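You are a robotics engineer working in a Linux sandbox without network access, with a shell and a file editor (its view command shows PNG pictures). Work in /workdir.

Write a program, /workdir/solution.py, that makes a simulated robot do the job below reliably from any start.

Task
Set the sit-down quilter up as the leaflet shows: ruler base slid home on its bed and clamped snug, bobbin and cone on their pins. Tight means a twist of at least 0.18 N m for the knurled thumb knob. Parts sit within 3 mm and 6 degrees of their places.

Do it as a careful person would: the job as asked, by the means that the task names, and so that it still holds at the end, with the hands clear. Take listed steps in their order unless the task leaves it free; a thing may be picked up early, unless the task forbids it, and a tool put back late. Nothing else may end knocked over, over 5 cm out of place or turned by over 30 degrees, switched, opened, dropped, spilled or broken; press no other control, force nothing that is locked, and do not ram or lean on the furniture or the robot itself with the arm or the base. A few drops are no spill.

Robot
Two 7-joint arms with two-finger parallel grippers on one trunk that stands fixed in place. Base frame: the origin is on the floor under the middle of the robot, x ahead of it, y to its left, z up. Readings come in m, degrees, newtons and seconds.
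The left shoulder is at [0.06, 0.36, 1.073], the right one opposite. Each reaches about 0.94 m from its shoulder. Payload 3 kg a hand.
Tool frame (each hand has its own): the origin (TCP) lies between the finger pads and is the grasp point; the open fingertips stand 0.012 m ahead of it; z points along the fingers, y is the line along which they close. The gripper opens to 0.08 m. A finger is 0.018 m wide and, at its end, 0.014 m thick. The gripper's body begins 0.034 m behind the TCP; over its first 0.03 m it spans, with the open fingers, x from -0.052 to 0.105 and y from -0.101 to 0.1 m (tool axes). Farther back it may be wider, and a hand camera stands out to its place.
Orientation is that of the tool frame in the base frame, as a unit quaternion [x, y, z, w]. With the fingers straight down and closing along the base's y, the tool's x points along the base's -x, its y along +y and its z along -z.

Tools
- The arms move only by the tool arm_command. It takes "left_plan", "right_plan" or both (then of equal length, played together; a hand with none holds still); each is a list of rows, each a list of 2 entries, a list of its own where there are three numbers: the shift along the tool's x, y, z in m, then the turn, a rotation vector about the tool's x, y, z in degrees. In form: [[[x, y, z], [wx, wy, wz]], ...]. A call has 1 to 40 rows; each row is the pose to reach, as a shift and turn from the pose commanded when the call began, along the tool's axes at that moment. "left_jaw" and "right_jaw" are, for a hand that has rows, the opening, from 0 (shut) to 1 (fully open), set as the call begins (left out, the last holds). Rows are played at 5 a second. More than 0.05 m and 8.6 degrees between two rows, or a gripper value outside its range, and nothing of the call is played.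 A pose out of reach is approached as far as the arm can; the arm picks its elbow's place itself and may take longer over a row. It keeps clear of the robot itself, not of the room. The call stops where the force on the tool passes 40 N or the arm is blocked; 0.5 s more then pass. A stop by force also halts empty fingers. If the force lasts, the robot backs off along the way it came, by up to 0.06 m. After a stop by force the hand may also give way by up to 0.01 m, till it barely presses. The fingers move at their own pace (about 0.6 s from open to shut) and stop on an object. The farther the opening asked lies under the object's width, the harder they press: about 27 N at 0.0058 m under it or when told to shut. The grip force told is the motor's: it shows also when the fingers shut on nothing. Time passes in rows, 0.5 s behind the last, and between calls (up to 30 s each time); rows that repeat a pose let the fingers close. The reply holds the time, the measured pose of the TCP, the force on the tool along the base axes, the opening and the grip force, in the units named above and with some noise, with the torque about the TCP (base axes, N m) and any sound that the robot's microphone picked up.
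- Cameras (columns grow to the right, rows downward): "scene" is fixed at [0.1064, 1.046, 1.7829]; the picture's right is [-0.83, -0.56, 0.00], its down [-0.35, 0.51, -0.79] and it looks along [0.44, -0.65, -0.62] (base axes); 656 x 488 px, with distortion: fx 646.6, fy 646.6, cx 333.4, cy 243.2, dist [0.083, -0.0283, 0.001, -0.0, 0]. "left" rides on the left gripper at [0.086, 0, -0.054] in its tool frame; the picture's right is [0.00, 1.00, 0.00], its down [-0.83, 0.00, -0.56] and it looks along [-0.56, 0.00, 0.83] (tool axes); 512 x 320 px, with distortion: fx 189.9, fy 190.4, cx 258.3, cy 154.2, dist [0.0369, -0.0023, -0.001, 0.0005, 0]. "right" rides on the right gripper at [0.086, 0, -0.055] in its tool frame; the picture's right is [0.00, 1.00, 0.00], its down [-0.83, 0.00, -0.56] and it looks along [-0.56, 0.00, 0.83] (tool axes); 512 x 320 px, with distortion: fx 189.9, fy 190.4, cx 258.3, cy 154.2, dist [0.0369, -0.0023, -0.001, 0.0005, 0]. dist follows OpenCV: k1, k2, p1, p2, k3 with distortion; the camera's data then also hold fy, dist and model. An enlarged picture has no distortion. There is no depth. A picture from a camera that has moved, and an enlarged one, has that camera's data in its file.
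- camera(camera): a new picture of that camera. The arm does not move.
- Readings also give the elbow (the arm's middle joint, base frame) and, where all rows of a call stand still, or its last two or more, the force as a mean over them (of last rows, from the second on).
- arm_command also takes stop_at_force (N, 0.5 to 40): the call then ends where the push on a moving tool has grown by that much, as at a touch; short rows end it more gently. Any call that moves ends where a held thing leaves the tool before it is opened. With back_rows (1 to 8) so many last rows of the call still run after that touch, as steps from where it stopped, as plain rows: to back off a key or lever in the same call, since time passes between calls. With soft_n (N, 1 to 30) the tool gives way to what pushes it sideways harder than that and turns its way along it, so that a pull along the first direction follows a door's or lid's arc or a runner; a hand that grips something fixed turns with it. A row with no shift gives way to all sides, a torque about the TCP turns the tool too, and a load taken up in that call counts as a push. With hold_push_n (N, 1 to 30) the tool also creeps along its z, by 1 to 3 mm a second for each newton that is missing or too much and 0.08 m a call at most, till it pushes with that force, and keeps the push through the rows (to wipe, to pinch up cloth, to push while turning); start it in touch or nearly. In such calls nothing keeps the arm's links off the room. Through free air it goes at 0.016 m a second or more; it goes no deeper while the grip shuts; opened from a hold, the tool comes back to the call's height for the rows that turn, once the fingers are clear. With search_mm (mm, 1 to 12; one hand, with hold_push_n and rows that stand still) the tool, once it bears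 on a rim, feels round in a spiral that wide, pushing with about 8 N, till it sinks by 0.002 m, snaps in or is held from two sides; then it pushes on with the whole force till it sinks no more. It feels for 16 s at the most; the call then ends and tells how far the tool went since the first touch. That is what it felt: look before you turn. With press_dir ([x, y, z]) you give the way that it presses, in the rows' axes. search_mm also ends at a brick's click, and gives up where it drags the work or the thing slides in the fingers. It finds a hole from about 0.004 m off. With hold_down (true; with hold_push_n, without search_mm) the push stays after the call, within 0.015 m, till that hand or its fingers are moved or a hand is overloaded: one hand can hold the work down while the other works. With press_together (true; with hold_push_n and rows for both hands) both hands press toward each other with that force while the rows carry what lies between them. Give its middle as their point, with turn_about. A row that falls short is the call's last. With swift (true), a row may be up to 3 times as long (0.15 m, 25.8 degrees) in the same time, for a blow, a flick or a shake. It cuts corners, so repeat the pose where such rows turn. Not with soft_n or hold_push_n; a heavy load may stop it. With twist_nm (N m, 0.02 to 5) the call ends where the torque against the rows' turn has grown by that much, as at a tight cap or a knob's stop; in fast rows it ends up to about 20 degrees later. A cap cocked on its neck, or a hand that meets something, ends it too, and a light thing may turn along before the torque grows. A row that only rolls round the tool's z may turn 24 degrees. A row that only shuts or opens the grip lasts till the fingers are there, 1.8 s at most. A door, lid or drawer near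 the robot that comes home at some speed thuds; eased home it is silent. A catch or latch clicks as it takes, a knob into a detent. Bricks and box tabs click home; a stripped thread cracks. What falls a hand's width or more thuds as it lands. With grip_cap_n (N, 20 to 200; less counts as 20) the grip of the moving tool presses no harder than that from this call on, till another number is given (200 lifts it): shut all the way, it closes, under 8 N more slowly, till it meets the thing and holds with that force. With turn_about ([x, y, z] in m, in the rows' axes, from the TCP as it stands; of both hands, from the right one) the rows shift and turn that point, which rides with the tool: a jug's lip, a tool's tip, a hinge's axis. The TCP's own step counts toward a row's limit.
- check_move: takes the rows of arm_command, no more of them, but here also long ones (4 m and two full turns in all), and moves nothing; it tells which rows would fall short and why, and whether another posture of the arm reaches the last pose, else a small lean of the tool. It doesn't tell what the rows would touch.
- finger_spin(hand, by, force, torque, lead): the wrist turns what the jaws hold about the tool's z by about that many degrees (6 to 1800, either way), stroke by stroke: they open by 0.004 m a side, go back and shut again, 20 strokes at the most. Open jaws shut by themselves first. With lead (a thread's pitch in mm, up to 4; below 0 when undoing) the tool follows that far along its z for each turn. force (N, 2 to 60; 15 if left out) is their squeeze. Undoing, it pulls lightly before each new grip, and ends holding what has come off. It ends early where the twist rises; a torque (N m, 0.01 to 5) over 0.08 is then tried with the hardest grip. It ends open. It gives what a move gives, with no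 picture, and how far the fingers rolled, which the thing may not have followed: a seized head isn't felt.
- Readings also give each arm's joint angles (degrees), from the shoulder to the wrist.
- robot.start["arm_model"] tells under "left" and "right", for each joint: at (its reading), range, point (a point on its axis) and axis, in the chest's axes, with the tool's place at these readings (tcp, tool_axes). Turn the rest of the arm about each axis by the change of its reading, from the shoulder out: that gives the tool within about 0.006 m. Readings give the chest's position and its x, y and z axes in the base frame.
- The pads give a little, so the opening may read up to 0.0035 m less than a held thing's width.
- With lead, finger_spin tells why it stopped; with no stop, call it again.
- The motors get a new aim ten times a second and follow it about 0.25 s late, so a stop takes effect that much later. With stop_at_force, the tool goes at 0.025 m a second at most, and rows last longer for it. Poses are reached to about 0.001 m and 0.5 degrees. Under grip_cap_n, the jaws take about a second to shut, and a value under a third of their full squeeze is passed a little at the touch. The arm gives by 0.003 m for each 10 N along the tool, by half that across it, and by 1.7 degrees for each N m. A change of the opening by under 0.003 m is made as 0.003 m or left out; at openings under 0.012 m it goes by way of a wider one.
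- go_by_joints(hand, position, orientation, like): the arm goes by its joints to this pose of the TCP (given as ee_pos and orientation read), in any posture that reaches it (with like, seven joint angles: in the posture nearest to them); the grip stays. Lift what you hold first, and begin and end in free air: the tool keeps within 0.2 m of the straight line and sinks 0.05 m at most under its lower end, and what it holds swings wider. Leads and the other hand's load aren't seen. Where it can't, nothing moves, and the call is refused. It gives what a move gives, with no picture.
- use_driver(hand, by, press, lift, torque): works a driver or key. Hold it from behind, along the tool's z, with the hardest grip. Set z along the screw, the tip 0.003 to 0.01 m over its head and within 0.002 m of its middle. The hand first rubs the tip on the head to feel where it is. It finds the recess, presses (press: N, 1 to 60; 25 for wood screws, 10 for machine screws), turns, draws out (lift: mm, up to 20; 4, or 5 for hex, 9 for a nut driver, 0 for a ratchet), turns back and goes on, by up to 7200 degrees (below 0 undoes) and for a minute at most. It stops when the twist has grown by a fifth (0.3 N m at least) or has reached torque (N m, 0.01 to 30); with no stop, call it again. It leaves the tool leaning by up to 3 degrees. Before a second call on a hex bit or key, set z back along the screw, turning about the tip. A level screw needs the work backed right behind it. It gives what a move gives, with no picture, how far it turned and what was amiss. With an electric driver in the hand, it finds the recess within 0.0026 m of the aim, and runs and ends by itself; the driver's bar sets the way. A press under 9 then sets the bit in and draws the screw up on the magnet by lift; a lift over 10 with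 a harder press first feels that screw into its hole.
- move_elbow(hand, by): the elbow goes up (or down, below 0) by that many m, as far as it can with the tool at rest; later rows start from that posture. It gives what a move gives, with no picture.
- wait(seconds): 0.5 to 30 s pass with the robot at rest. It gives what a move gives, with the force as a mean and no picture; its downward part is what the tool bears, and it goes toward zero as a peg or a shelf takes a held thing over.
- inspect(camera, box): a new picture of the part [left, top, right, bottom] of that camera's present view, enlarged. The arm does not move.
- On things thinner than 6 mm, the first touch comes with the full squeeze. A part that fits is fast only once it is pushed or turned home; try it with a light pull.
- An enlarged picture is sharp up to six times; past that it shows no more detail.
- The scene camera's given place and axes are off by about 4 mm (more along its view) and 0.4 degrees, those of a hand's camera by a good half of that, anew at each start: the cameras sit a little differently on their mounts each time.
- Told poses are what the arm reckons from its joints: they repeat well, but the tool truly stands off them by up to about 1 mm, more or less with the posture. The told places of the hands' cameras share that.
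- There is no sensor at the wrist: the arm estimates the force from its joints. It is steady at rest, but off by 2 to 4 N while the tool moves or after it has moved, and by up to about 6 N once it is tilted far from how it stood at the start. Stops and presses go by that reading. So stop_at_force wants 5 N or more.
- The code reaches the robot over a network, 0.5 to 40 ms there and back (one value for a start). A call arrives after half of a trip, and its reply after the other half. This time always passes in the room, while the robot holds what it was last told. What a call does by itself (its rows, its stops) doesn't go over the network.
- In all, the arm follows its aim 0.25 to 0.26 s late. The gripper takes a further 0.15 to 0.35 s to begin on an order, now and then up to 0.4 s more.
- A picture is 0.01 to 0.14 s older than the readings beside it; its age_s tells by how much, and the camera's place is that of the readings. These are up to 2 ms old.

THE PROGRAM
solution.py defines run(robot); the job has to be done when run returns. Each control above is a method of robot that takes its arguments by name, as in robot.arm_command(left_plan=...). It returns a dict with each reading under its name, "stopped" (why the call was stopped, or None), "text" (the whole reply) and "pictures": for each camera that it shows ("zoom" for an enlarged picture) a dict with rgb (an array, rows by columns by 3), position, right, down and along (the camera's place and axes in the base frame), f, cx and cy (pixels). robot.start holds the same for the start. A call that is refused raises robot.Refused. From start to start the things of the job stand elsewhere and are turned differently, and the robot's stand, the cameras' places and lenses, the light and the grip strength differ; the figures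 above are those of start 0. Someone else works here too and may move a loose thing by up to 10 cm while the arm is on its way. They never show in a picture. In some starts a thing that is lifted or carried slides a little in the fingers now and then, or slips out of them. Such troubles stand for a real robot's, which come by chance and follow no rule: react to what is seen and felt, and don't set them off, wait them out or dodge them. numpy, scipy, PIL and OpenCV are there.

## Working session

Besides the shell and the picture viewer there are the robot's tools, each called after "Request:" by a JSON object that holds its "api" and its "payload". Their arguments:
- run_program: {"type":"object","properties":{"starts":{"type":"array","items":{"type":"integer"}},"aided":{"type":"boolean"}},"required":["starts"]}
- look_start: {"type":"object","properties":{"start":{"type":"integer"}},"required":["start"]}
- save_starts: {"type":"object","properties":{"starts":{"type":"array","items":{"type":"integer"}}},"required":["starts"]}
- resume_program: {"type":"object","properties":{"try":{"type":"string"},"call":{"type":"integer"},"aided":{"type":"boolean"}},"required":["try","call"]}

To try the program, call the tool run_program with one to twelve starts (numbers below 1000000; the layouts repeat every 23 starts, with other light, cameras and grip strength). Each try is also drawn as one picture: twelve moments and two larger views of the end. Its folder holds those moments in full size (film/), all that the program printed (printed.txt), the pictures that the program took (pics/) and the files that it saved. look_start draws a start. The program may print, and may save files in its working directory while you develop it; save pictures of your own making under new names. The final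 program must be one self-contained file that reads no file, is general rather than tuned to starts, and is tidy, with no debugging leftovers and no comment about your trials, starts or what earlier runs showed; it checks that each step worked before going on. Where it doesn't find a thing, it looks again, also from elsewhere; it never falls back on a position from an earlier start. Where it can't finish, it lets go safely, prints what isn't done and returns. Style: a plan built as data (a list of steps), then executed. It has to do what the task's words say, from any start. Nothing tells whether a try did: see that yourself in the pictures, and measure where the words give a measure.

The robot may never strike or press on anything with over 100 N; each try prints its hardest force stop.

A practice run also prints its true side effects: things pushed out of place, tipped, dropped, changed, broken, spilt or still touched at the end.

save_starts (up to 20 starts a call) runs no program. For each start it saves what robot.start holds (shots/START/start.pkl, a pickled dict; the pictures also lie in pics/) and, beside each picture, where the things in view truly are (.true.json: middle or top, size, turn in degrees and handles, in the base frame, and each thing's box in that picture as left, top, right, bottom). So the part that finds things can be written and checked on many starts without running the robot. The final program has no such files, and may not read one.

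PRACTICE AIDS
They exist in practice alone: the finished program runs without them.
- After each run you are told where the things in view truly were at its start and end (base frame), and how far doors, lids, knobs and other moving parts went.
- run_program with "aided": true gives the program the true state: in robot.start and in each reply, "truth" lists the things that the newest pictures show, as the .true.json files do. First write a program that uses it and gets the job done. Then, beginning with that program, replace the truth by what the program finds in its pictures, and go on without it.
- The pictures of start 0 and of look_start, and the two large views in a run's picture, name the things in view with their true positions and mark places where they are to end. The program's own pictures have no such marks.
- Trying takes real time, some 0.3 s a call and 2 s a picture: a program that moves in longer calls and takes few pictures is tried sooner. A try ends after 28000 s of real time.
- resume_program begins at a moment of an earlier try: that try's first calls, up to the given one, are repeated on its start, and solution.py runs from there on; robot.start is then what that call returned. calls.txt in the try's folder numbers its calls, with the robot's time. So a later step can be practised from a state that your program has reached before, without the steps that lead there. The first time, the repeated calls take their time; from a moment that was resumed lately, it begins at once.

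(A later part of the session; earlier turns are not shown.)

Request:
{"api": "run_program", "payload": {"starts": [18,19,20,21,22,35,40]}}

```text
start 18: the program ran to its end; ended at 1405 s after 753 calls; force stops 0; side effects: none; picture: runs/062_start18/film.png
truly, at the start (base frame, m): slotted ruler base middle [0.695, 0.207, 0.783], turned 92.0 degrees; clamp jaw middle [0.743, -0.016, 0.761], turned -116.0 degrees; thrust washer middle [0.714, -0.076, 0.758], turned -116.0 degrees; brass bobbin middle [0.677, -0.277, 0.745], turned -179.0 degrees; quilting thread cone middle [0.633, -0.548, 0.79], turned 67.0 degrees; knurled thumb knob middle [0.69, -0.123, 0.772], turned -116.0 degrees; small ribbed board middle [0.719, -0.065, 0.75], turned -116.0 degrees
truly, at the end (base frame, m): slotted ruler base middle [0.792, -0.152, 0.842], turned -90.0 degrees; clamp jaw middle [0.734, -0.18, 0.836], turned -90.0 degrees; thrust washer middle [0.726, -0.182, 0.811], turned -90.0 degrees; brass bobbin middle [0.625, -0.36, 0.779], turned -165.0 degrees; quilting thread cone middle [0.629, -0.445, 0.812], turned 67.0 degrees; knurled thumb knob middle [0.7, -0.182, 0.812], turned -90.0 degrees
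cpu 189 The quilter is set up.

start 19: the program ran to its end; ended at 1220 s after 986 calls; force stops 0; side effects: none; picture: runs/062_start19/film.png
truly, at the start (base frame, m): slotted ruler base middle [0.81, 0.427, 0.783], turned 107.0 degrees; clamp jaw middle [0.671, 0.212, 0.761], turned -85.0 degrees; thrust washer middle [0.678, 0.146, 0.758], turned -85.0 degrees; brass bobbin middle [0.65, -0.3, 0.745], turned 107.0 degrees; quilting thread cone middle [0.843, -0.32, 0.79], turned -107.0 degrees; knurled thumb knob middle [0.683, 0.094, 0.772], turned -85.0 degrees
truly, at the end (base frame, m): slotted ruler base middle [0.843, 0.1, 0.842], turned -91.0 degrees; clamp jaw middle [0.782, 0.073, 0.836], turned -90.0 degrees; thrust washer middle [0.77, 0.071, 0.811], turned 89.0 degrees; brass bobbin middle [0.65, -0.3, 0.745], turned 107.0 degrees; quilting thread cone middle [0.843, -0.32, 0.79], turned -107.0 degrees; knurled thumb knob middle [0.742, 0.071, 0.812], turned -91.0 degrees; black plug middle [0.658, -0.508, 0.747], turned 90.0 degrees; black plug middle [0.658, -0.592, 0.747], turned 90.0 degrees
cpu 249 Stopped: the knob is not to be seen. Not done: put the knob on the stud; tighten the knob; set the clamp jaw straight; see that the ruler base is still home; put the bobbin on its pin; put the cone on

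start 20: the program ran to its end; ended at 1138 s after 584 calls; force stops 0; side effects: none; picture: runs/062_start20/film.png
truly, at the start (base frame, m): slotted ruler base middle [0.818, 0.339, 0.783], turned 96.0 degrees; clamp jaw middle [0.69, 0.139, 0.761], turned -84.0 degrees; thrust washer middle [0.698, 0.072, 0.758], turned -84.0 degrees; brass bobbin middle [0.714, -0.057, 0.745], turned -159.0 degrees; quilting thread cone middle [0.772, -0.38, 0.79], turned -165.0 degrees; knurled thumb knob middle [0.703, 0.021, 0.772], turned -84.0 degrees
truly, at the end (base frame, m): slotted ruler base middle [0.892, 0.05, 0.842], turned -90.0 degrees; clamp jaw middle [0.834, 0.021, 0.836], turned -90.0 degrees; thrust washer middle [0.826, 0.02, 0.811], turned 90.0 degrees; brass bobbin middle [0.726, -0.16, 0.779], turned -160.0 degrees; quilting thread cone middle [0.73, -0.245, 0.812], turned -165.0 degrees; knurled thumb knob middle [0.799, 0.02, 0.812], turned -90.0 degrees
cpu 53 The quilter is set up.

start 21: the program ran to its end; ended at 1330 s after 704 calls; force stops 0; side effects: none; picture: runs/062_start21/film.png
truly, at the start (base frame, m): slotted ruler base middle [0.754, 0.211, 0.783], turned 119.0 degrees; clamp jaw middle [0.694, -0.024, 0.761], turned -96.0 degrees; thrust washer middle [0.688, -0.09, 0.758], turned -96.0 degrees; brass bobbin middle [0.602, -0.042, 0.745], turned 114.0 degrees; quilting thread cone middle [0.702, -0.237, 0.79], turned 41.0 degrees; knurled thumb knob middle [0.682, -0.142, 0.772], turned -96.0 degrees
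truly, at the end (base frame, m): slotted ruler base middle [0.842, -0.102, 0.842], turned -90.0 degrees; clamp jaw middle [0.784, -0.131, 0.836], turned -90.0 degrees; thrust washer middle [0.776, -0.132, 0.811], turned -90.0 degrees; brass bobbin middle [0.675, -0.31, 0.779], turned 114.0 degrees; quilting thread cone middle [0.68, -0.395, 0.812], turned 41.0 degrees; knurled thumb knob middle [0.749, -0.132, 0.812], turned -90.0 degrees
cpu 98 The quilter is set up.

start 22: the program ran to its end; ended at 1174 s after 613 calls; force stops 0; side effects: none; picture: runs/062_start22/film.png
truly, at the start (base frame, m): slotted ruler base middle [0.777, 0.287, 0.783], turned 91.0 degrees; clamp jaw middle [0.691, 0.053, 0.761], turned -106.0 degrees; thrust washer middle [0.672, -0.011, 0.758], turned -106.0 degrees; brass bobbin middle [0.603, -0.146, 0.745], turned -62.0 degrees; quilting thread cone middle [0.731, -0.386, 0.79], turned 150.0 degrees; knurled thumb knob middle [0.658, -0.062, 0.772], turned -106.0 degrees
truly, at the end (base frame, m): slotted ruler base middle [0.842, 0.0, 0.842], turned -90.0 degrees; clamp jaw middle [0.784, -0.03, 0.836], turned -90.0 degrees; thrust washer middle [0.776, -0.031, 0.811], turned 90.0 degrees; brass bobbin middle [0.675, -0.21, 0.779], turned -62.0 degrees; quilting thread cone middle [0.68, -0.296, 0.812], turned 150.0 degrees; knurled thumb knob middle [0.75, -0.031, 0.812], turned -90.0 degrees
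cpu 67 The quilter is set up.

start 35: the program ran to its end; ended at 1196 s after 606 calls; force stops 1, the hardest at 40 N; side effects: none; picture: runs/062_start35/film.png
truly, at the start (base frame, m): slotted ruler base middle [0.771, 0.41, 0.783], turned 88.0 degrees; clamp jaw middle [0.752, 0.227, 0.761], turned -102.0 degrees; thrust washer middle [0.738, 0.161, 0.758], turned -102.0 degrees; brass bobbin middle [0.674, 0.02, 0.745], turned 105.0 degrees; quilting thread cone middle [0.693, -0.355, 0.79], turned -160.0 degrees; knurled thumb knob middle [0.728, 0.111, 0.772], turned -102.0 degrees
truly, at the end (base frame, m): slotted ruler base middle [0.842, 0.099, 0.842], turned -90.0 degrees; clamp jaw middle [0.784, 0.07, 0.836], turned -90.0 degrees; thrust washer middle [0.776, 0.069, 0.811], turned 90.0 degrees; brass bobbin middle [0.675, -0.11, 0.779], turned 104.0 degrees; quilting thread cone middle [0.681, -0.196, 0.812], turned -160.0 degrees; knurled thumb knob middle [0.75, 0.069, 0.812], turned -90.0 degrees; black plug middle [0.658, -0.508, 0.747], turned 90.0 degrees; black plug middle [0.658, -0.592, 0.747], turned 90.0 degrees
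cpu 89 The quilter is set up.

start 40: the program ran to its end; ended at 732 s after 670 calls; force stops 0; side effects: none; picture: runs/062_start40/film.png
truly, at the start (base frame, m): slotted ruler base middle [0.751, 0.271, 0.783], turned 91.0 degrees; clamp jaw middle [0.605, 0.046, 0.761], turned -87.0 degrees; thrust washer middle [0.608, -0.02, 0.758], turned -87.0 degrees; brass bobbin middle [0.691, -0.051, 0.745], turned 32.0 degrees; quilting thread cone middle [0.829, -0.489, 0.79], turned 141.0 degrees; knurled thumb knob middle [0.611, -0.072, 0.772], turned -87.0 degrees
truly, at the end (base frame, m): slotted ruler base middle [0.751, 0.271, 0.783], turned 91.0 degrees; clamp jaw middle [0.605, 0.046, 0.761], turned -87.0 degrees; thrust washer middle [0.608, -0.02, 0.758], turned -87.0 degrees; brass bobbin middle [0.691, -0.051, 0.745], turned 32.0 degrees; quilting thread cone middle [0.829, -0.489, 0.79], turned 141.0 degrees; knurled thumb knob middle [0.648, -0.426, 0.754], turned -89.0 degrees; black plug middle [0.608, -0.658, 0.747], turned 90.0 degrees
cpu 203 Stopped: the knob is not to be seen. Not done: clear the way; put the ruler base on the bed; slide the ruler base home; put the clamp jaw on its rods; put the washer on the stud; put the knob on the s
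```

```bash
cd /workdir/dev; for s in 19 40; do echo == $s; grep -E "^STEP|FORCED|TROUBLE|^drag|^park|examined|STOP|TWIST" ../runs/062_start$s/trace.txt | cut -c1-200; done
```

```text
== 19
STEP find the machine and its parts
STEP clear the way
park knob [-0.15 -0.06  0.01] 2.41
park knob [-0.22 -0.16 -0.  ] 1.52
park clamp jaw [-0.16  0.05  0.02] 1.64
STEP put the ruler base on the bed
STEP slide the ruler base home
[156] arm l10 t232 [0.8321,0.2228,0.8855] F[-2.31,7.58,0.45] M[-0.05,0.28,-0.05] g0.0/28.6 q[-4,61,27,55,-25,69,-72] {'stop_at_force': 7} STOP stopped in row 10 (left hand): the force on the tool chan
STEP put the clamp jaw on its rods
[192] arm l6 t284 [0.6667,0.2048,0.7886] F[0.4,1.2,-0.6] M[-0.04,-0.01,0.0] g0.0627/0.0 q[-29,54,46,102,-39,50,-107] {'stop_at_force': 12} STOP stopped in row 3 (left hand): the force on the tool chan
STEP put the washer on the stud
STEP put the knob on the stud
[376] arm l16 t527 [0.6943,0.0705,0.8171] F[-0.77,-0.48,-0.33] M[0.2,0.05,0.08] g0.0/27.3 q[-28,67,62,107,-126,52,-81]  STOP stopped in row 16 (left hand): the held thing left the tool; the commanded 
TROUBLE the left hand did not get through (stopped in row 16 (left hand): the held thing left the tool; the commanded pose is now the measured one)
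  examined knob 0.29 [0.98  0.364 0.766] 41 0.0
  examined knob 0.23 [ 0.628 -0.091  0.764] 33 0.0
  examined knob 0.14 [0.734 0.116 0.783] 34 0.0204
TROUBLE the knob is not to be seen
  examined knob 0.27 [0.976 0.328 0.768] 36 0.0053
  examined knob 0.16 [ 0.624 -0.26   0.79 ] 34 0.0253
  examined knob 0.3 [ 0.63  -0.102  0.754] 0 0.0
  examined knob 0.28 [ 0.857 -0.221  0.772] 0 0.0177
  examined knob 0.27 [0.982 0.317 0.763] 35 0.0
TROUBLE the knob is not to be seen
  examined knob 0.32 [0.983 0.363 0.767] 36 0.0
  examined knob 0.3 [0.982 0.327 0.76 ] 36 -0.0072
  examined knob 0.29 [ 0.632 -0.103  0.753] 43 -0.012
  examined knob 0.27 [ 0.778 -0.202  0.763] 0 0.0092
  examined knob 0.27 [0.982 0.317 0.763] 35 0.0
TROUBLE the knob is not to be seen
  examined knob 0.29 [0.969 0.361 0.761] 27 -0.0072
  examined knob 0.27 [ 0.63  -0.102  0.754] 0 0.0
  examined knob 0.14 [0.731 0.118 0.786] 36 0.0231
  examined knob 0.26 [0.983 0.317 0.763] 35 0.0
TROUBLE the knob is not to be seen
  examined knob 0.23 [ 0.629 -0.097  0.761] 14 -0.008
  examined knob 0.13 [0.733 0.119 0.784] 35 0.0218
TROUBLE the knob is not to be seen
== 40
STEP find the machine and its parts
STEP clear the way
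park knob [-0.17 -0.08  0.01] 2.1
park knob [-0.16 -0.49  0.  ] 2.01
park knob [-0.1  -0.49  0.  ] 2.65
[37] go_ r0 t64 [0.6093,-0.4353,0.8252] F[1.5,0.3,-1.3] M[-0.07,0.21,0.29] g0.0/26.8 q[-69,58,67,115,-61,66,-150]  STOP stopped (right hand): the held thing left the tool; the commanded pose is now th
TROUBLE the right arm was stopped on its way (stopped (right hand): the held thing left the tool; the commanded pose is now the measured one)
  examined knob 0.38 [0.908 0.011 0.754] 0 -0.0003
  examined knob 0.24 [0.901 0.232 0.766] 41 0.0
  examined knob 0.32 [0.573 0.045 0.762] 0 0.008
  examined knob 0.37 [ 0.827 -0.319  0.772] 0 0.0177
TROUBLE the knob is not to be seen
  examined knob 0.28 [0.893 0.235 0.773] 17 0.0035
  examined knob 0.29 [ 0.81  -0.088  0.772] 0 0.0177
TROUBLE the knob is not to be seen
  examined knob 0.6 [0.575 0.042 0.754] 0 0.0
drag knob [('left', 0, 0.04)] [0.   0.16 0.  ] -0.001
  examined knob 0.31 [0.906 0.231 0.782] 17 0.0183
  examined knob 0.15 [ 0.629 -0.403  0.801] 39 0.0366
  examined knob 0.34 [0.911 0.232 0.764] 37 0.0
  examined knob 0.28 [ 0.808 -0.088  0.772] 0 0.0177
TROUBLE the knob is not to be seen
  examined knob 0.14 [ 0.633 -0.402  0.784] 0 0.0305
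  examined knob 0.29 [0.91  0.234 0.764] 38 0.0
  examined knob 0.3 [ 0.81  -0.09   0.772] 0 0.0177
  examined knob 0.37 [0.909 0.011 0.754] 0 -0.0003
TROUBLE the knob is not to be seen
  examined knob 0.32 [0.902 0.232 0.784] 11 0.0151
  examined knob 0.29 [ 0.811 -0.088  0.772] 0 0.0177
  examined knob 0.05 [ 0.803 -0.377  0.788] 0 0.0342
  examined knob 0.35 [0.908 0.011 0.754] 0 -0.0003
TROUBLE the knob is not to be seen
```

```bash
cd /workdir/dev && cat d_model.py f_find.py g_bench.py
```

```text
# ---------------------------------------------------------------- what the things look like

TABLE = 0.74

# The machine: origin on the table under the middle of the bed's free end, x to the back, y off that end.
BED_TOP, BED_HALF = 0.14, 0.04
BOBBIN_SEAT, CONE_SEAT = vec(-0.1545, -0.269, 0.033), vec(-0.149, -0.354, 0.0215)
BOBBIN_PIN_LENGTH, CONE_PIN_LENGTH = 0.017, 0.06
BED = Block((-BED_HALF, -0.28, 0.085), (BED_HALF, 0.005, BED_TOP))
UPPER_WORKS = [Block((-0.046, -0.378, 0), (0.046, -0.272, 0.28)),
               Block((-0.033, -0.395, 0.235), (0.033, -0.09, 0.32)),
               Block((-0.036, -0.1, 0.21), (0.036, -0.025, 0.32)),
               Block((-0.05, -0.15, 0.26), (0, -0.115, 0.3)),
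               Block((-0.009, -0.08, 0.155), (0.009, -0.05, 0.21))]
FOOT_PLATES = [(-0.06, -0.396, 0.06, -0.09), (-0.209, -0.396, -0.06, -0.232)]
PINS = [post(0.009, -0.015, BOBBIN_PIN_LENGTH, shift(*BOBBIN_SEAT)), post(0.007, 0, CONE_PIN_LENGTH, shift(*CONE_SEAT))]
MACHINE_BLOCKS = [BED, *UPPER_WORKS] + [Block((*p[:2], 0), (*p[2:], 0.018)) for p in FOOT_PLATES]
FOOT = Outline([prism(rounded(rectangle(*p), 0.004), 0, 0.017) for p in FOOT_PLATES], dark, [BED, *UPPER_WORKS])
NEEDLE_RIM = [(-0.0284, -0.0886), (0.0284, -0.0886), (0.0284, -0.0388), (0.0242, -0.0346), (-0.0242, -0.0346),
              (-0.0284, -0.0388)]
NEEDLE_PLATE, NEEDLE_TOP = (Outline([prism(NEEDLE_RIM, BED_TOP + bottom, BED_TOP + 0.0058)], dark, UPPER_WORKS)
                            for bottom in (0, 0.0057))
CONE_PIN = [Outline([round_solid(0.0298, -0.004, 0) + CONE_SEAT, round_solid(0.006, 0, 0.055) + CONE_SEAT], None)]
BOBBIN_PIN = [Outline([round_solid(0.009, bottom, 0) + BOBBIN_SEAT], None,
                      [post(0.003, 0.0002, BOBBIN_PIN_LENGTH, shift(*BOBBIN_SEAT))]) for bottom in (-0.015, -0.0001)]

TABLE_FRONT, TABLE_END = -0.265, 0.45
TABLE_EDGE = Lines([[(TABLE_FRONT, -0.3, 0), (TABLE_FRONT, 0.42, 0), -X]], bright)
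TABLE_TOP = Block((TABLE_FRONT, -1.5, -0.04), (0.4, TABLE_END, 0))
TABLE_FRAME = Block((TABLE_FRONT + 0.03, -1.5, -0.14), (0.4, TABLE_END, -0.04))
REGULATOR = [Block((-0.01, -1.3, 0), (0.4, -0.6, 0.07)), Block((-0.22, -1.3, 0), (0, -0.6, 0.014))]

# The leaflet: origin in the middle of its lower edge. Unless it is made out, all room that it may take is kept clear.
LEAFLET_FACE = turn(Y, 29) @ aimed((0, 0, 0), X, Y)
LEAFLET = Block((-0.212, 0, -0.003), (0.212, 0.302, 0.12), 0, LEAFLET_FACE)
LEAFLET_ROOM = Block((-0.29, 0, 0), (0.29, 0.34, 0.2), 0, shift(0.08, 0.16) @ LEAFLET_FACE)
LEAFLET_MARKS = [Outline([apply(LEAFLET_FACE, prism(rectangle(*patch), 0, 0.0001)) for patch in patches], tint)
                 for tint, patches in ((None, [(-0.211, 0, 0.211, 0.299)]), (dark, [
                     (-0.188, 0.28, 0.199, 0.293), (-0.188, 0.009, -0.153, 0.045), (-0.153, 0.199, -0.134, 0.227),
                     (0.013, 0.052, 0.035, 0.072), (-0.12, 0.047, -0.103, 0.064), (0.158, 0.23, 0.178, 0.25)]))]

# The ruler base: origin on the plate's underside at the end of its slot, with the machine's axes when it is on.
PLATE, SLOT_HALF = 0.006, 0.029
FRONT, BACK, OPEN_END, SHUT_END = -0.075, 0.105, -0.14, 0.09
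STUD, GUIDE = vec(-0.0808, -0.0552, -0.068), vec(-0.065, -0.0372, -0.068)
BRACKET = [Block((0.04, -0.086, 0), (0.058, 0.002, -0.004)), Block((0.04, -0.086, 0), (0.045, 0.002, -0.062)),
           Block((0.04, -0.075, 0), (0.045, -0.022, -0.082)), Block((0.028, -0.112, -0.052), (0.046, -0.08, -0.062))]
RODS = Block(STUD + (0, -0.007, -0.007), (0.04, GUIDE[1] + 0.004, STUD[2] + 0.007))
PLATE_RIM = rounded([(FRONT, OPEN_END), (-0.0345, OPEN_END), (-SLOT_HALF, -0.1275), (-SLOT_HALF, 0), (SLOT_HALF, 0),
                     (SLOT_HALF, -0.1275), (0.0345, OPEN_END), (BACK, OPEN_END), (BACK, SHUT_END), (FRONT, SHUT_END)],
                    [0.016, 0, 0, 0, 0, 0, 0, 0.016, 0.016, 0.016])
PLATE_FACES = Faces(*(Outline([prism(PLATE_RIM, z, z + 0.0003)], cream, [RODS, *BRACKET]) for z in (0, PLATE - 0.0003)))
PLATE_TOP = Outline([prism(PLATE_RIM, 0, PLATE)], cream, keep=lambda points: points[:, 2] > PLATE - 1e-4)
PLATE_BLOCKS = [Block((FRONT, OPEN_END, 0), (BACK, SHUT_END, PLATE))]


def rod(tip, radius, start, end, end_radius=None):
    """A round solid along x, from start to end behind a rod's tip."""
    return round_solid(radius, start, end, end_radius)[..., [2, 0, 1]] + tip


ROD_ENDS = [Outline([rod(STUD, 0.0029, 0, 0.0015, 0.0034), rod(STUD, 0.004, 0.003, 0.04), rod(STUD, 0.0061, 0.04, 0.05),
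                     rod(GUIDE, 0.0017, 0, 0.002, 0.003), rod(GUIDE, 0.003, 0.002, 0.04)], None, PLATE_BLOCKS,
                    lambda points: points[:, 0] < -0.034),
            Outline([rod(STUD, 0.0029, 0, 0.0001), rod(GUIDE, 0.0017, 0, 0.0001)], None, PLATE_BLOCKS)]


def discs(spots, z, tint, hiders=()):
    return Outline([round_solid(r, z - 0.0001, z + 0.0001, at=(x, y)) for x, y, r in spots], tint, hiders)


class Part:
    """A loose thing.

    Its features are outlines to look for and its blocks the room it takes. Each of its stances lists
    the poses in which it rests on one side. Its twins are poses with the same outline, which only its
    marks tell apart.
    """

    def __init__(self, name, features, blocks, stances, middle, radius, marks=(), twins=(), turned=True, sure=0.55):
        self.name, self.features, self.blocks, self.stances = name, features, blocks, stances
        self.middle, self.radius, self.marks, self.twins = vec(*middle), radius, list(marks), list(twins)
        self.turned, self.sure = turned, sure
        self.corners = np.vstack([block.points() for block in blocks])

    def centre(self, pose):
        return apply(pose, self.middle)


def all_round(rest, last=360, step=10):
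    return [turn(Z, yaw) @ rest for yaw in range(0, last, step)]


UPRIGHT = [np.eye(4)]


BASE_UPTURNED = shift(-0.015, -0.025, PLATE) @ turn(X, 180)
BASE_LEANING = shift(0.053, 0.025) @ turn(Y, 54) @ shift(-BACK)
BASE = Part("ruler base", [PLATE_FACES], PLATE_BLOCKS + BRACKET + [RODS],
            [all_round(rest, step=8) for rest in (BASE_UPTURNED, BASE_LEANING)], (0.015, -0.025, 0), 0.14, turned=False)

# The jaw: origin in the middle of the face marked OUT, y toward its top.
JAW_THICK, JAW_HOLES = 0.01, [(0.002, -0.025, 0.0045), (-0.016, -0.025, 0.0036)]
JAW_FLIP = shift(z=-JAW_THICK) @ turn(Y, 180)
JAW_STANDING = shift(0, -0.005, 0.038) @ turn(X, 90)
JAW_CORE = Block((-0.026, -0.038, -0.0095), (0.026, 0.038, -0.0005))
JAW = Part("clamp jaw", [Outline([prism(rectangle(-0.026, -0.038, 0.026, 0.038), -JAW_THICK, 0)], blue)],
           [Block((-0.026, -0.038, -JAW_THICK), (0.026, 0.038, 0))],
           [all_round(rest, 180) for rest in (shift(z=JAW_THICK), JAW_STANDING, shift(0, -0.005, 0.026) @ aimed((0, 0, 0), -Y, Z))],
           (0, 0, -0.005), 0.04, [discs(JAW_HOLES, z, unblue, [JAW_CORE]) for z in (0, -JAW_THICK)],
           [turn(Z, 180), JAW_FLIP, JAW_FLIP @ turn(Z, 180)], turned=False)

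# The turned parts: origin in the middle of the face that they stand on.
WASHER_THICK, KNOB_HEAD, KNOB_LENGTH, BOBBIN_HEIGHT = 0.0049, 0.0202, 0.048, 0.011
KNOB_LYING, CONE_LYING = shift(-0.02, 0, 0.0137) @ turn(Y, 90), shift(-0.048, 0, 0.0245) @ turn(Y, 93.5)
WASHER = Part("washer", [Outline([round_solid(0.0109, 0, WASHER_THICK)], yellow)], [post(0.0109, 0, WASHER_THICK)],
              [UPRIGHT, all_round(shift(-0.0025, 0, 0.0109) @ turn(Y, 90), 180)], (0, 0, 0.0025), 0.011,
              twins=[shift(z=WASHER_THICK) @ turn(X, 180)])
KNOB = Part("knob", [Outline([round_solid(0.0137, 0, KNOB_HEAD), round_solid(0.0075, KNOB_HEAD, KNOB_LENGTH)], None),
                     discs([(0, 0, 0.00415)], KNOB_LENGTH, dark, [post(0.006, 0, KNOB_LENGTH - 0.0005)])],
            [post(0.014, 0, KNOB_HEAD), post(0.008, 0, KNOB_LENGTH)], [UPRIGHT, all_round(KNOB_LYING)],
            (0, 0, 0.02), 0.022, sure=0.45)
BOBBIN = Part("bobbin", [Outline([round_solid(0.0125, 0, 0.0009), round_solid(0.0045, 0.0009, 0.0101),
                                  round_solid(0.0125, 0.0101, BOBBIN_HEIGHT)], brass)],
              [post(0.0125, 0, BOBBIN_HEIGHT)], [UPRIGHT, all_round(shift(-0.0055, 0, 0.0125) @ turn(Y, 90), 180)],
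              (0, 0, 0.0055), 0.013, twins=[shift(z=BOBBIN_HEIGHT) @ turn(X, 180)])
CONE = Part("cone", [Outline([round_solid(0.0235, 0.0088, 0.0868, 0.019)], purple)],
            [post(0.0245, 0, 0.05), post(0.0215, 0, 0.087), post(0.011, 0, 0.1)], [UPRIGHT, all_round(CONE_LYING)],
            (0, 0, 0.048), 0.035)

# The board that the clamp's parts are laid out on: origin under the jaw, by which it is found.
BOARD_TOP, RISER_TOP = 0.008, 0.016
WASHER_PLACE, KNOB_PLACE = shift(0.067), shift(0.119)
RISERS = [Block((-0.02, -0.03, 0), (0.02, 0.03, RISER_TOP)), post(0.009, 0, RISER_TOP, WASHER_PLACE),
          post(0.003, 0, 0.0215, WASHER_PLACE)]
BOARD = Part("parts board", [Outline([JAW.features[0].solids[0] + (RISER_TOP + JAW_THICK) * Z], blue)],
             [Block((-0.04, -0.04, 0), (0.141, 0.04, BOARD_TOP))], [all_round(np.eye(4), 180)], (0, 0, 0.021), 0.04,
             [Outline([prism(rectangle(-0.04, -0.04, 0.141, 0.04), 0, BOARD_TOP)], brassy),
              Outline([apply(WASHER_PLACE, round_solid(0.0109, RISER_TOP, RISER_TOP + WASHER_THICK))], yellow)],
             [turn(Z, 180)], turned=False)
LOOSE = [BASE, JAW, WASHER, KNOB, BOBBIN, CONE]
NAMES = tuple(part.name for part in LOOSE)


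def underside(part, pose):
    return min(block.at(pose).bottom for block in part.blocks)


# ---------------------------------------------------------------- finding things

def likely_spots(part, views, spots, hiders, count):
    """Where, on a grid (rows, columns, 3) of spots, the pictures show a patch of the part's tint and size."""
    tint, cell = part.features[0].tint, norm(spots[0, 0] - spots[0, 1])
    best = np.zeros(spots.shape[:2])
    for view in views:
        seen = view.shows(spots, hiders)
        if seen.any():
            strength = view.sample(tint or busy, 0.7, view.project(spots))
            patch, around = (ndimage.gaussian_filter(strength * seen, k * part.radius / cell)
                             / (ndimage.gaussian_filter(1.0 * seen, k * part.radius / cell) + 1e-6) for k in (0.4, 1.2))
            best = np.maximum(best, seen * (patch - np.maximum(around, np.median(strength[seen]))))
    peaks = np.argwhere((best == ndimage.maximum_filter(best, int(1.5 * part.radius / cell))) & (best > 0.004))
    return [spots[tuple(peak)] for peak in sorted(peaks, key=lambda peak: -best[tuple(peak)])[:count]]


def sharpest(views, point, hiders):
    """The views that show a point best, one for each place of a camera."""
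    chosen = []
    for view in sorted(views, key=lambda view: norm(view.eye - point) / view.f):
        if view.shows(point, hiders, 12) and all(norm(view.eye - other.eye) > 0.01 for other in chosen):
            chosen.append(view)
    return chosen


def evidence(features, pose, views, width, hiders=()):
    """How well (up to 1) the tints inside and outside of the outlines agree with the pose."""
    return scan(features, views, [pose], np.zeros((1, 3)), width, hiders)[0]


def match(part, stance, view, spot, height, hiders):
    """The part's best pose of a stance, at a height and near the spot, as (certainty, pose)."""
    spread, step = 0.5 * part.radius + 0.006, 0.0015 + 0.045 * part.radius
    offsets = grid((-spread, spread, step), (-spread, spread, step), (0, 0, 1))
    features = part.features if stance is UPRIGHT else part.features[:1]
    z = height + part.centre(stance[0])[2]
    x, y, _ = view.eye + (spot - view.eye) * (z - view.eye[2]) / (spot[2] - view.eye[2])
    score, pose = scan(features, [view], [shift(x, y, height) @ rest for rest in stance], offsets, 0.75 * step, hiders)
    if score < 0.2:
        return 0.0, None
    pose, share = fit(features, pose, [view], level(0.01, 0.0002, 6 if len(stance) > 1 else 0), 1.2 * step, hiders)
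    pose = right_way_up(part, pose, [view], hiders)
    tints = min(evidence([feature], pose, [view], 0.6 * step, hiders) for feature in features)
    in_sight = len(visible_edges(features[0], pose, view, 2, hiders)[0]) / max(len(features[0].edges(pose, view, 2)[0]), 1)
    return share * tints * min(in_sight / 0.6, 1), pose


def lean_of(part, pose):
    """The turn (a rotation vector in degrees) that would lay a part level on its nearest side."""
    up = pose[2, :3]
    side = up * (np.abs(up) == np.abs(up).max())
    if part.turned and abs(up[2]) < 0.7:
        side = up * (1, 1, 0)
    axis = np.cross(pose[:3, :3] @ unit(side), Z)
    return np.degrees(np.arcsin(norm(axis))) * axis / max(norm(axis), 1e-9)


def levelled(part, pose):
    centre = shift(*part.centre(pose))
    return centre @ turn(lean_of(part, pose), 1) @ inv(centre) @ pose


def match_freely(part, views, spot, hiders):
    """The part's best pose near the spot, however it may lean, as (certainty, pose). It takes views from two sides."""
    def refined(pose, freedom):
        for reach in (0.25 * part.radius, 0.002):
            pose, share = fit(part.features, pose, views, freedom, reach, hiders, shift(*part.centre(pose)))
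        return share * min(evidence(part.features[:1], pose, [view], 0.0015, hiders) for view in views), pose

    tint, step = part.features[0].tint, 0.15 * part.radius
    cube = vec(*spot[:2], TABLE) + grid((-0.03, 0.03, 0.002), (-0.03, 0.03, 0.002), (0.002, 0.05, 0.002)).reshape(31, -1, 3)
    strength = 0
    for view in views:
        layer = cv2.GaussianBlur(view.layer(tint or busy, 1.5), (0, 0), 0.4 * part.radius * view.f / view.depth(spot))
        strength += ndimage.map_coordinates(layer, view.project(cube).T[::-1], order=1, mode="nearest").T
    middle = shift(*cube.reshape(-1, 3)[np.argmax(strength)])
    rests = [middle @ turn(Z, yaw) @ turn(Y, tilt) @ turn(Z, roll) @ shift(*-part.middle)
             for tilt in range(0, 91 if part.twins else 181, 18)
             for yaw in np.linspace(0, 360, int(20 * np.sin(np.radians(tilt))) + 1, endpoint=False)
             for roll in ([0] if part.turned else range(0, 180, 18))]
    offsets = grid(*[(-3 * step, 3 * step, step)] * 3)
    starts = sorted((scan(part.features[:1], views, [rest], offsets, step, hiders) for rest in rests), key=by_score, reverse=True)
    certainty, pose = max((refined(start, level(0.006, 0.006, 10, 15)) for _, start in starts[:8]), key=by_score)
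    flat = refined(levelled(part, pose), level(0.003, 0.003, 4))
    certainty, pose = flat if flat[0] > certainty - 0.05 else (certainty, pose)
    return certainty, right_way_up(part, pose, views, hiders)


def right_way_up(part, pose, views, hiders):
    """Of a pose and its twins, the one that the part's marks bear out."""
    if part.turned and part.twins and pose[2, 2] < 0:
        return pose @ part.twins[0]
    return max([pose] + [pose @ twin for twin in part.twins], key=lambda pose: evidence(part.marks, pose, views, 0.002, hiders))


# ---------------------------------------------------------------- the bench: what lies where

DOWN = aimed((0, 0, 0), -Z, -X)
# Where a camera stands and what it looks at to search the table (the machine's frame).
VANTAGES = [((-0.27, 0.02, 0.36), (-0.13, 0.02, 0)), ((-0.27, -0.42, 0.36), (-0.1, -0.42, 0)),
            ((0.04, 0.16, 0.34), (0.07, -0.04, 0)), ((0.04, -0.54, 0.34), (0.07, -0.36, 0)),
            ((-0.2, 0.26, 0.38), (-0.05, 0.26, 0)), ((-0.27, -0.16, 0.2), (-0.05, -0.14, 0)),
            ((0.11, -0.2, 0.47), (0.11, -0.18, 0))]

# Ways round the machine's ends, before its bed and past its pins.
DETOURS = [[(0.08, -0.52, 0), (-0.15, -0.52, 0)], [(0.04, 0.19, 0), (-0.18, 0.17, 0)], [(-0.19, -0.1, 0)],
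           [(-0.105, -0.25, 0), (-0.105, -0.41, 0)], [(-0.19, -0.22, 0), (-0.19, -0.41, 0)]]


class Bench:
    """The two hands, the machine and the loose things as they were last seen."""

    def __init__(self, robot):
        self.room, readings = Room(), dict(robot.start)
        self.hands = self.left, self.right = [Hand(robot, side, self.room, readings) for side in ("left", "right")]
        self.left.other, self.right.other = self.right, self.left
        self.machine, self.table_front = None, None
        self.poses, self.views, self.ratings, self.doubted, self.barred = {}, [], {}, set(), []

    def note(self, part, pose):
        self.poses[part] = pose
        self.room.things[part.name] = [block.at(pose) for block in part.blocks]

    def forget(self, part):
        self.room.things.pop(part.name, None)
        self.ratings.clear()

    def locate(self, part):
        if part.name not in self.room.things:
            self.find(part)

    def hiders(self, *skip):
        return self.room.blocks(("table", "stand", "risers", "parts board", "guess") + skip)

    def on_machine(self, pose):
        return inv(self.machine) @ pose

    def nearest_hands(self, point):
        return sorted(self.hands, key=lambda hand: norm(hand.kin.shoulder[:3, 3] - point))

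    def stand_by(self, hand):
        rest = moved(DOWN, (0.45, 0.52 * hand.kin.outward, 1.14))
        if apart(hand.pose, rest)[0] > 0.05:
            hand.travel([rest], WIDE_OPEN)

    def face(self, hand, point, eyes):
        """Brings a hand's camera to the first of the places from where it can well look at the point."""
        options = []
        for rank, eye in enumerate(eyes):
            for roll in (0, 35, -35, 70, -70, 110, -110, 180):
                tool = aimed(eye, point - eye, np.cross(X + Z, point - eye)) @ turn(Z, roll) @ inv(NOMINAL_MOUNT)
                options.append((tool, 0.05 * rank + abs(roll) / 900))
        tool = hand.best_pose(options)
        if tool is not None:
            hand.travel([tool], WIDE_OPEN)
        return tool is not None

    def find_machine(self):
        """Looks down on the table from both sides and finds the machine and the table's edge."""
        for x, middle in ((0.62, 0.03), (0.68, 0.2), (0.68, -0.15)):
            for hand in self.nearest_hands(vec(0, middle * 10, 1)):
                hand.travel([moved(DOWN, (x, middle + 0.25 * hand.kin.outward, 1.14))], WIDE_OPEN)
                if hand.mount is NOMINAL_MOUNT:
                    hand.calibrate()
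            self.views = self.left.panorama() + self.right.panorama()
            rests = [on_plane(x + 0.18, middle + 0.12, TABLE, yaw) for yaw in range(-12, 13, 3)]
            _, pose = scan([FOOT, NEEDLE_PLATE], self.views[::3], rests,
                           grid((-0.15, 0.15, 0.008), (-0.28, 0.25, 0.008), (0, 0, 1)), 0.006)
            pose, share = fit([FOOT, NEEDLE_PLATE, *CONE_PIN], pose, self.views, level(0.02, 0, 4), 0.008)
            if share > 0.45:
                self.place_machine(pose)
                edge, _ = fit([TABLE_EDGE], pose, self.views, vec(0.02, 0, 0, 0, 0, 0), 0.012)
                self.table_front = TABLE_FRONT + self.on_machine(edge)[0, 3]
                self.room.table_front = edge[0, 3] + TABLE_FRONT
                return self.find_leaflet()
        raise Trouble("the machine is not in sight")

    def place_machine(self, pose):
        self.machine = pose
        self.room.things["machine"] = [block.at(pose) for block in MACHINE_BLOCKS]
        self.room.things["pins"] = [block.at(pose) for block in PINS]
        self.room.things["table"] = [block.at(pose) for block in (TABLE_TOP, TABLE_FRAME)]
        self.room.things["regulator"] = [block.at(pose) for block in REGULATOR]
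        self.room.detours = [list(apply(pose, points)) for points in DETOURS]

    def find_leaflet(self):
        views, hiders = self.views[:1], self.hiders("leaflet")
        rests = [self.machine @ on_plane(0.15, 0.15, 0, yaw) for yaw in range(-26, 27, 2)]
        _, pose = scan(LEAFLET_MARKS, views, rests, grid((-0.09, 0.06, 0.006), (-0.1, 0.12, 0.006), (0, 0, 1)), 0.005, hiders)
        pose, share = fit(LEAFLET_MARKS, pose, views, level(0.01, 0, 3), 0.008, hiders)
        print("  leaflet", round(share, 2), self.on_machine(pose)[:2, 3], round(yaw_of(pose)))  # dev
        self.room.things["leaflet"] = [LEAFLET.at(pose) if share > 0.45 else LEAFLET_ROOM.at(self.machine)]
        return pose  # dev

    def could_rest(self, part, pose):
        """Whether a part would lie on something at a pose, and not within it."""
        middle, bottom = part.centre(pose), underside(part, pose)
        lower = self.room.supports(middle, NAMES, -0.002)
        return (all(block.distance(middle) > 0 for block in self.hiders(part.name))
                and (part in (BASE, BOARD) or max(lower, default=TABLE) < bottom + 0.003))

    def resting(self, part, pose):
        """The pose, raised or lowered on to the top that the part nearly lies on."""
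        bottom = underside(part, pose)
        gap = min((top - bottom for top in self.room.supports(part.centre(pose), NAMES, part.radius)), key=abs, default=1)
        return moved(pose, gap * Z) if -0.003 < gap < 0.005 else pose

    def match(self, part, views, spot):
        """The part's best pose near the spot, as (certainty, pose). Only a part that was seen before may have toppled."""
        heights = [TABLE] if part in (BASE, BOARD) else self.room.supports(spot, NAMES, 0.015)
        hiders, best = self.hiders(part.name), (0.0, None)
        stances = part.stances if part in self.poses else part.stances[:1]
        for view, stance, height in itertools.product(sharpest(views, spot, hiders), stances, heights):
            certainty, pose = match(part, stance, view, spot, height, hiders)
            print("    match", part.name, np.round(spot, 3), height, round(certainty, 2))  # dev
            if certainty > best[0] and self.could_rest(part, pose):
                best = certainty, pose
        return best

    def examine(self, part, guess):
        """Looks closely from two sides at a part that may lean on something; gives (certainty, pose), or None."""
        point, hiders, views = part.centre(guess), self.hiders(part.name), []
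        eyes = [point - 0.19 * (self.machine @ turn(Z, yaw) @ turn(Y, rise))[:3, 0]
                for rise in (58, 38, 22) for yaw in (-45, 45, 0, -90, 90)]
        eyes = [eye for eye in eyes if not any(block.hides(eye, point) for block in hiders)]
        self.room.things["guess"] = [block.at(guess) for block in part.blocks]
        for hand in self.nearest_hands(point):
            while eyes and len(views) < 2:
                self.stand_by(hand.other)
                if not self.face(hand, point, eyes):
                    break
                views.append(hand.look(point, 1.5 * part.radius + 0.02))
                eyes = [eye for eye in eyes if norm(eye - views[-1].eye) > 0.1]
        del self.room.things["guess"]
        if len(views) < 2:
            return None
        certainty, pose = match_freely(part, views, point, hiders)
        return certainty, self.resting(part, pose)

    def search(self, part, views, hand=None):
        """Notes the part where the views show it; a hand's camera, if given, enlarges each likely spot."""
        xs, ys = np.meshgrid(np.arange(-0.26, 0.17, 0.004), np.arange(-0.6, 0.44, 0.004))
        spots = apply(self.machine, np.stack([xs, ys, 0 * xs + 0.006 + part.centre(part.stances[0][0])[2]], -1))
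        likely = likely_spots(part, views, spots, self.hiders(part.name), 5)
        if part is BASE:
            likely = list(spots[-35:60:-35, 12:-20:32].reshape(-1, 3))
        if part is KNOB and BOARD in self.poses and KNOB not in self.poses:
            likely = [apply(self.poses[BOARD] @ KNOB_PLACE, 0.028 * Z)] + likely
        may_lean, best = hand and part in self.poses and part not in (BASE, BOARD), (0.0, None)
        for spot in ([part.centre(self.poses[part])] if part in self.poses else []) + likely:
            seen = self.match(part, [hand.look(spot, 3 * part.radius)] if hand and part is not BASE else views, spot)
            best = max(best, seen, key=by_score)
            if best[0] > (0.82 if may_lean else part.sure):
                break
        if may_lean and 0.25 < best[0] <= 0.82:
            best = self.examine(part, best[1]) or best
            print("  examined", part.name, round(best[0], 2), np.round(part.centre(best[1]), 3), round(norm(lean_of(part, best[1]))), round(underside(part, best[1]) - TABLE, 4))  # dev
        if best[0] > part.sure:
            self.note(part, best[1])
        return best[0] > part.sure

    def find(self, part):
        """Looks for a part from one vantage after another, those near its last place first."""
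        self.forget(part)
        vantages = [apply(self.machine, pair) for pair in VANTAGES]
        if part in self.poses:
            vantages.sort(key=lambda pair: norm(pair[1] - self.poses[part][:3, 3]))
        for eye, point in vantages:
            eyes = [eye + offset for offset in (0 * X, 0.05 * Z, -0.05 * X, 0.1 * Z - 0.08 * X)]
            for hand in self.nearest_hands(eye):
                self.stand_by(hand.other)
                if self.face(hand, point, eyes):
                    if self.search(part, [hand.look(point, 1), hand.look(point, 0.15)], hand):
                        return
                    break
        raise Trouble(f"the {part.name} is not to be seen")

    def take_stock(self):
        """Finds the machine and every loose thing."""
        self.find_machine()
        if not self.search(BOARD, self.views):
            self.find(BOARD)
        self.room.things["risers"] = [block.at(self.poses[BOARD]) for block in RISERS]
        for part in [part for part in (JAW, BASE, CONE, WASHER, KNOB, BOBBIN) if not self.search(part, self.views)]:
            self.find(part)
```

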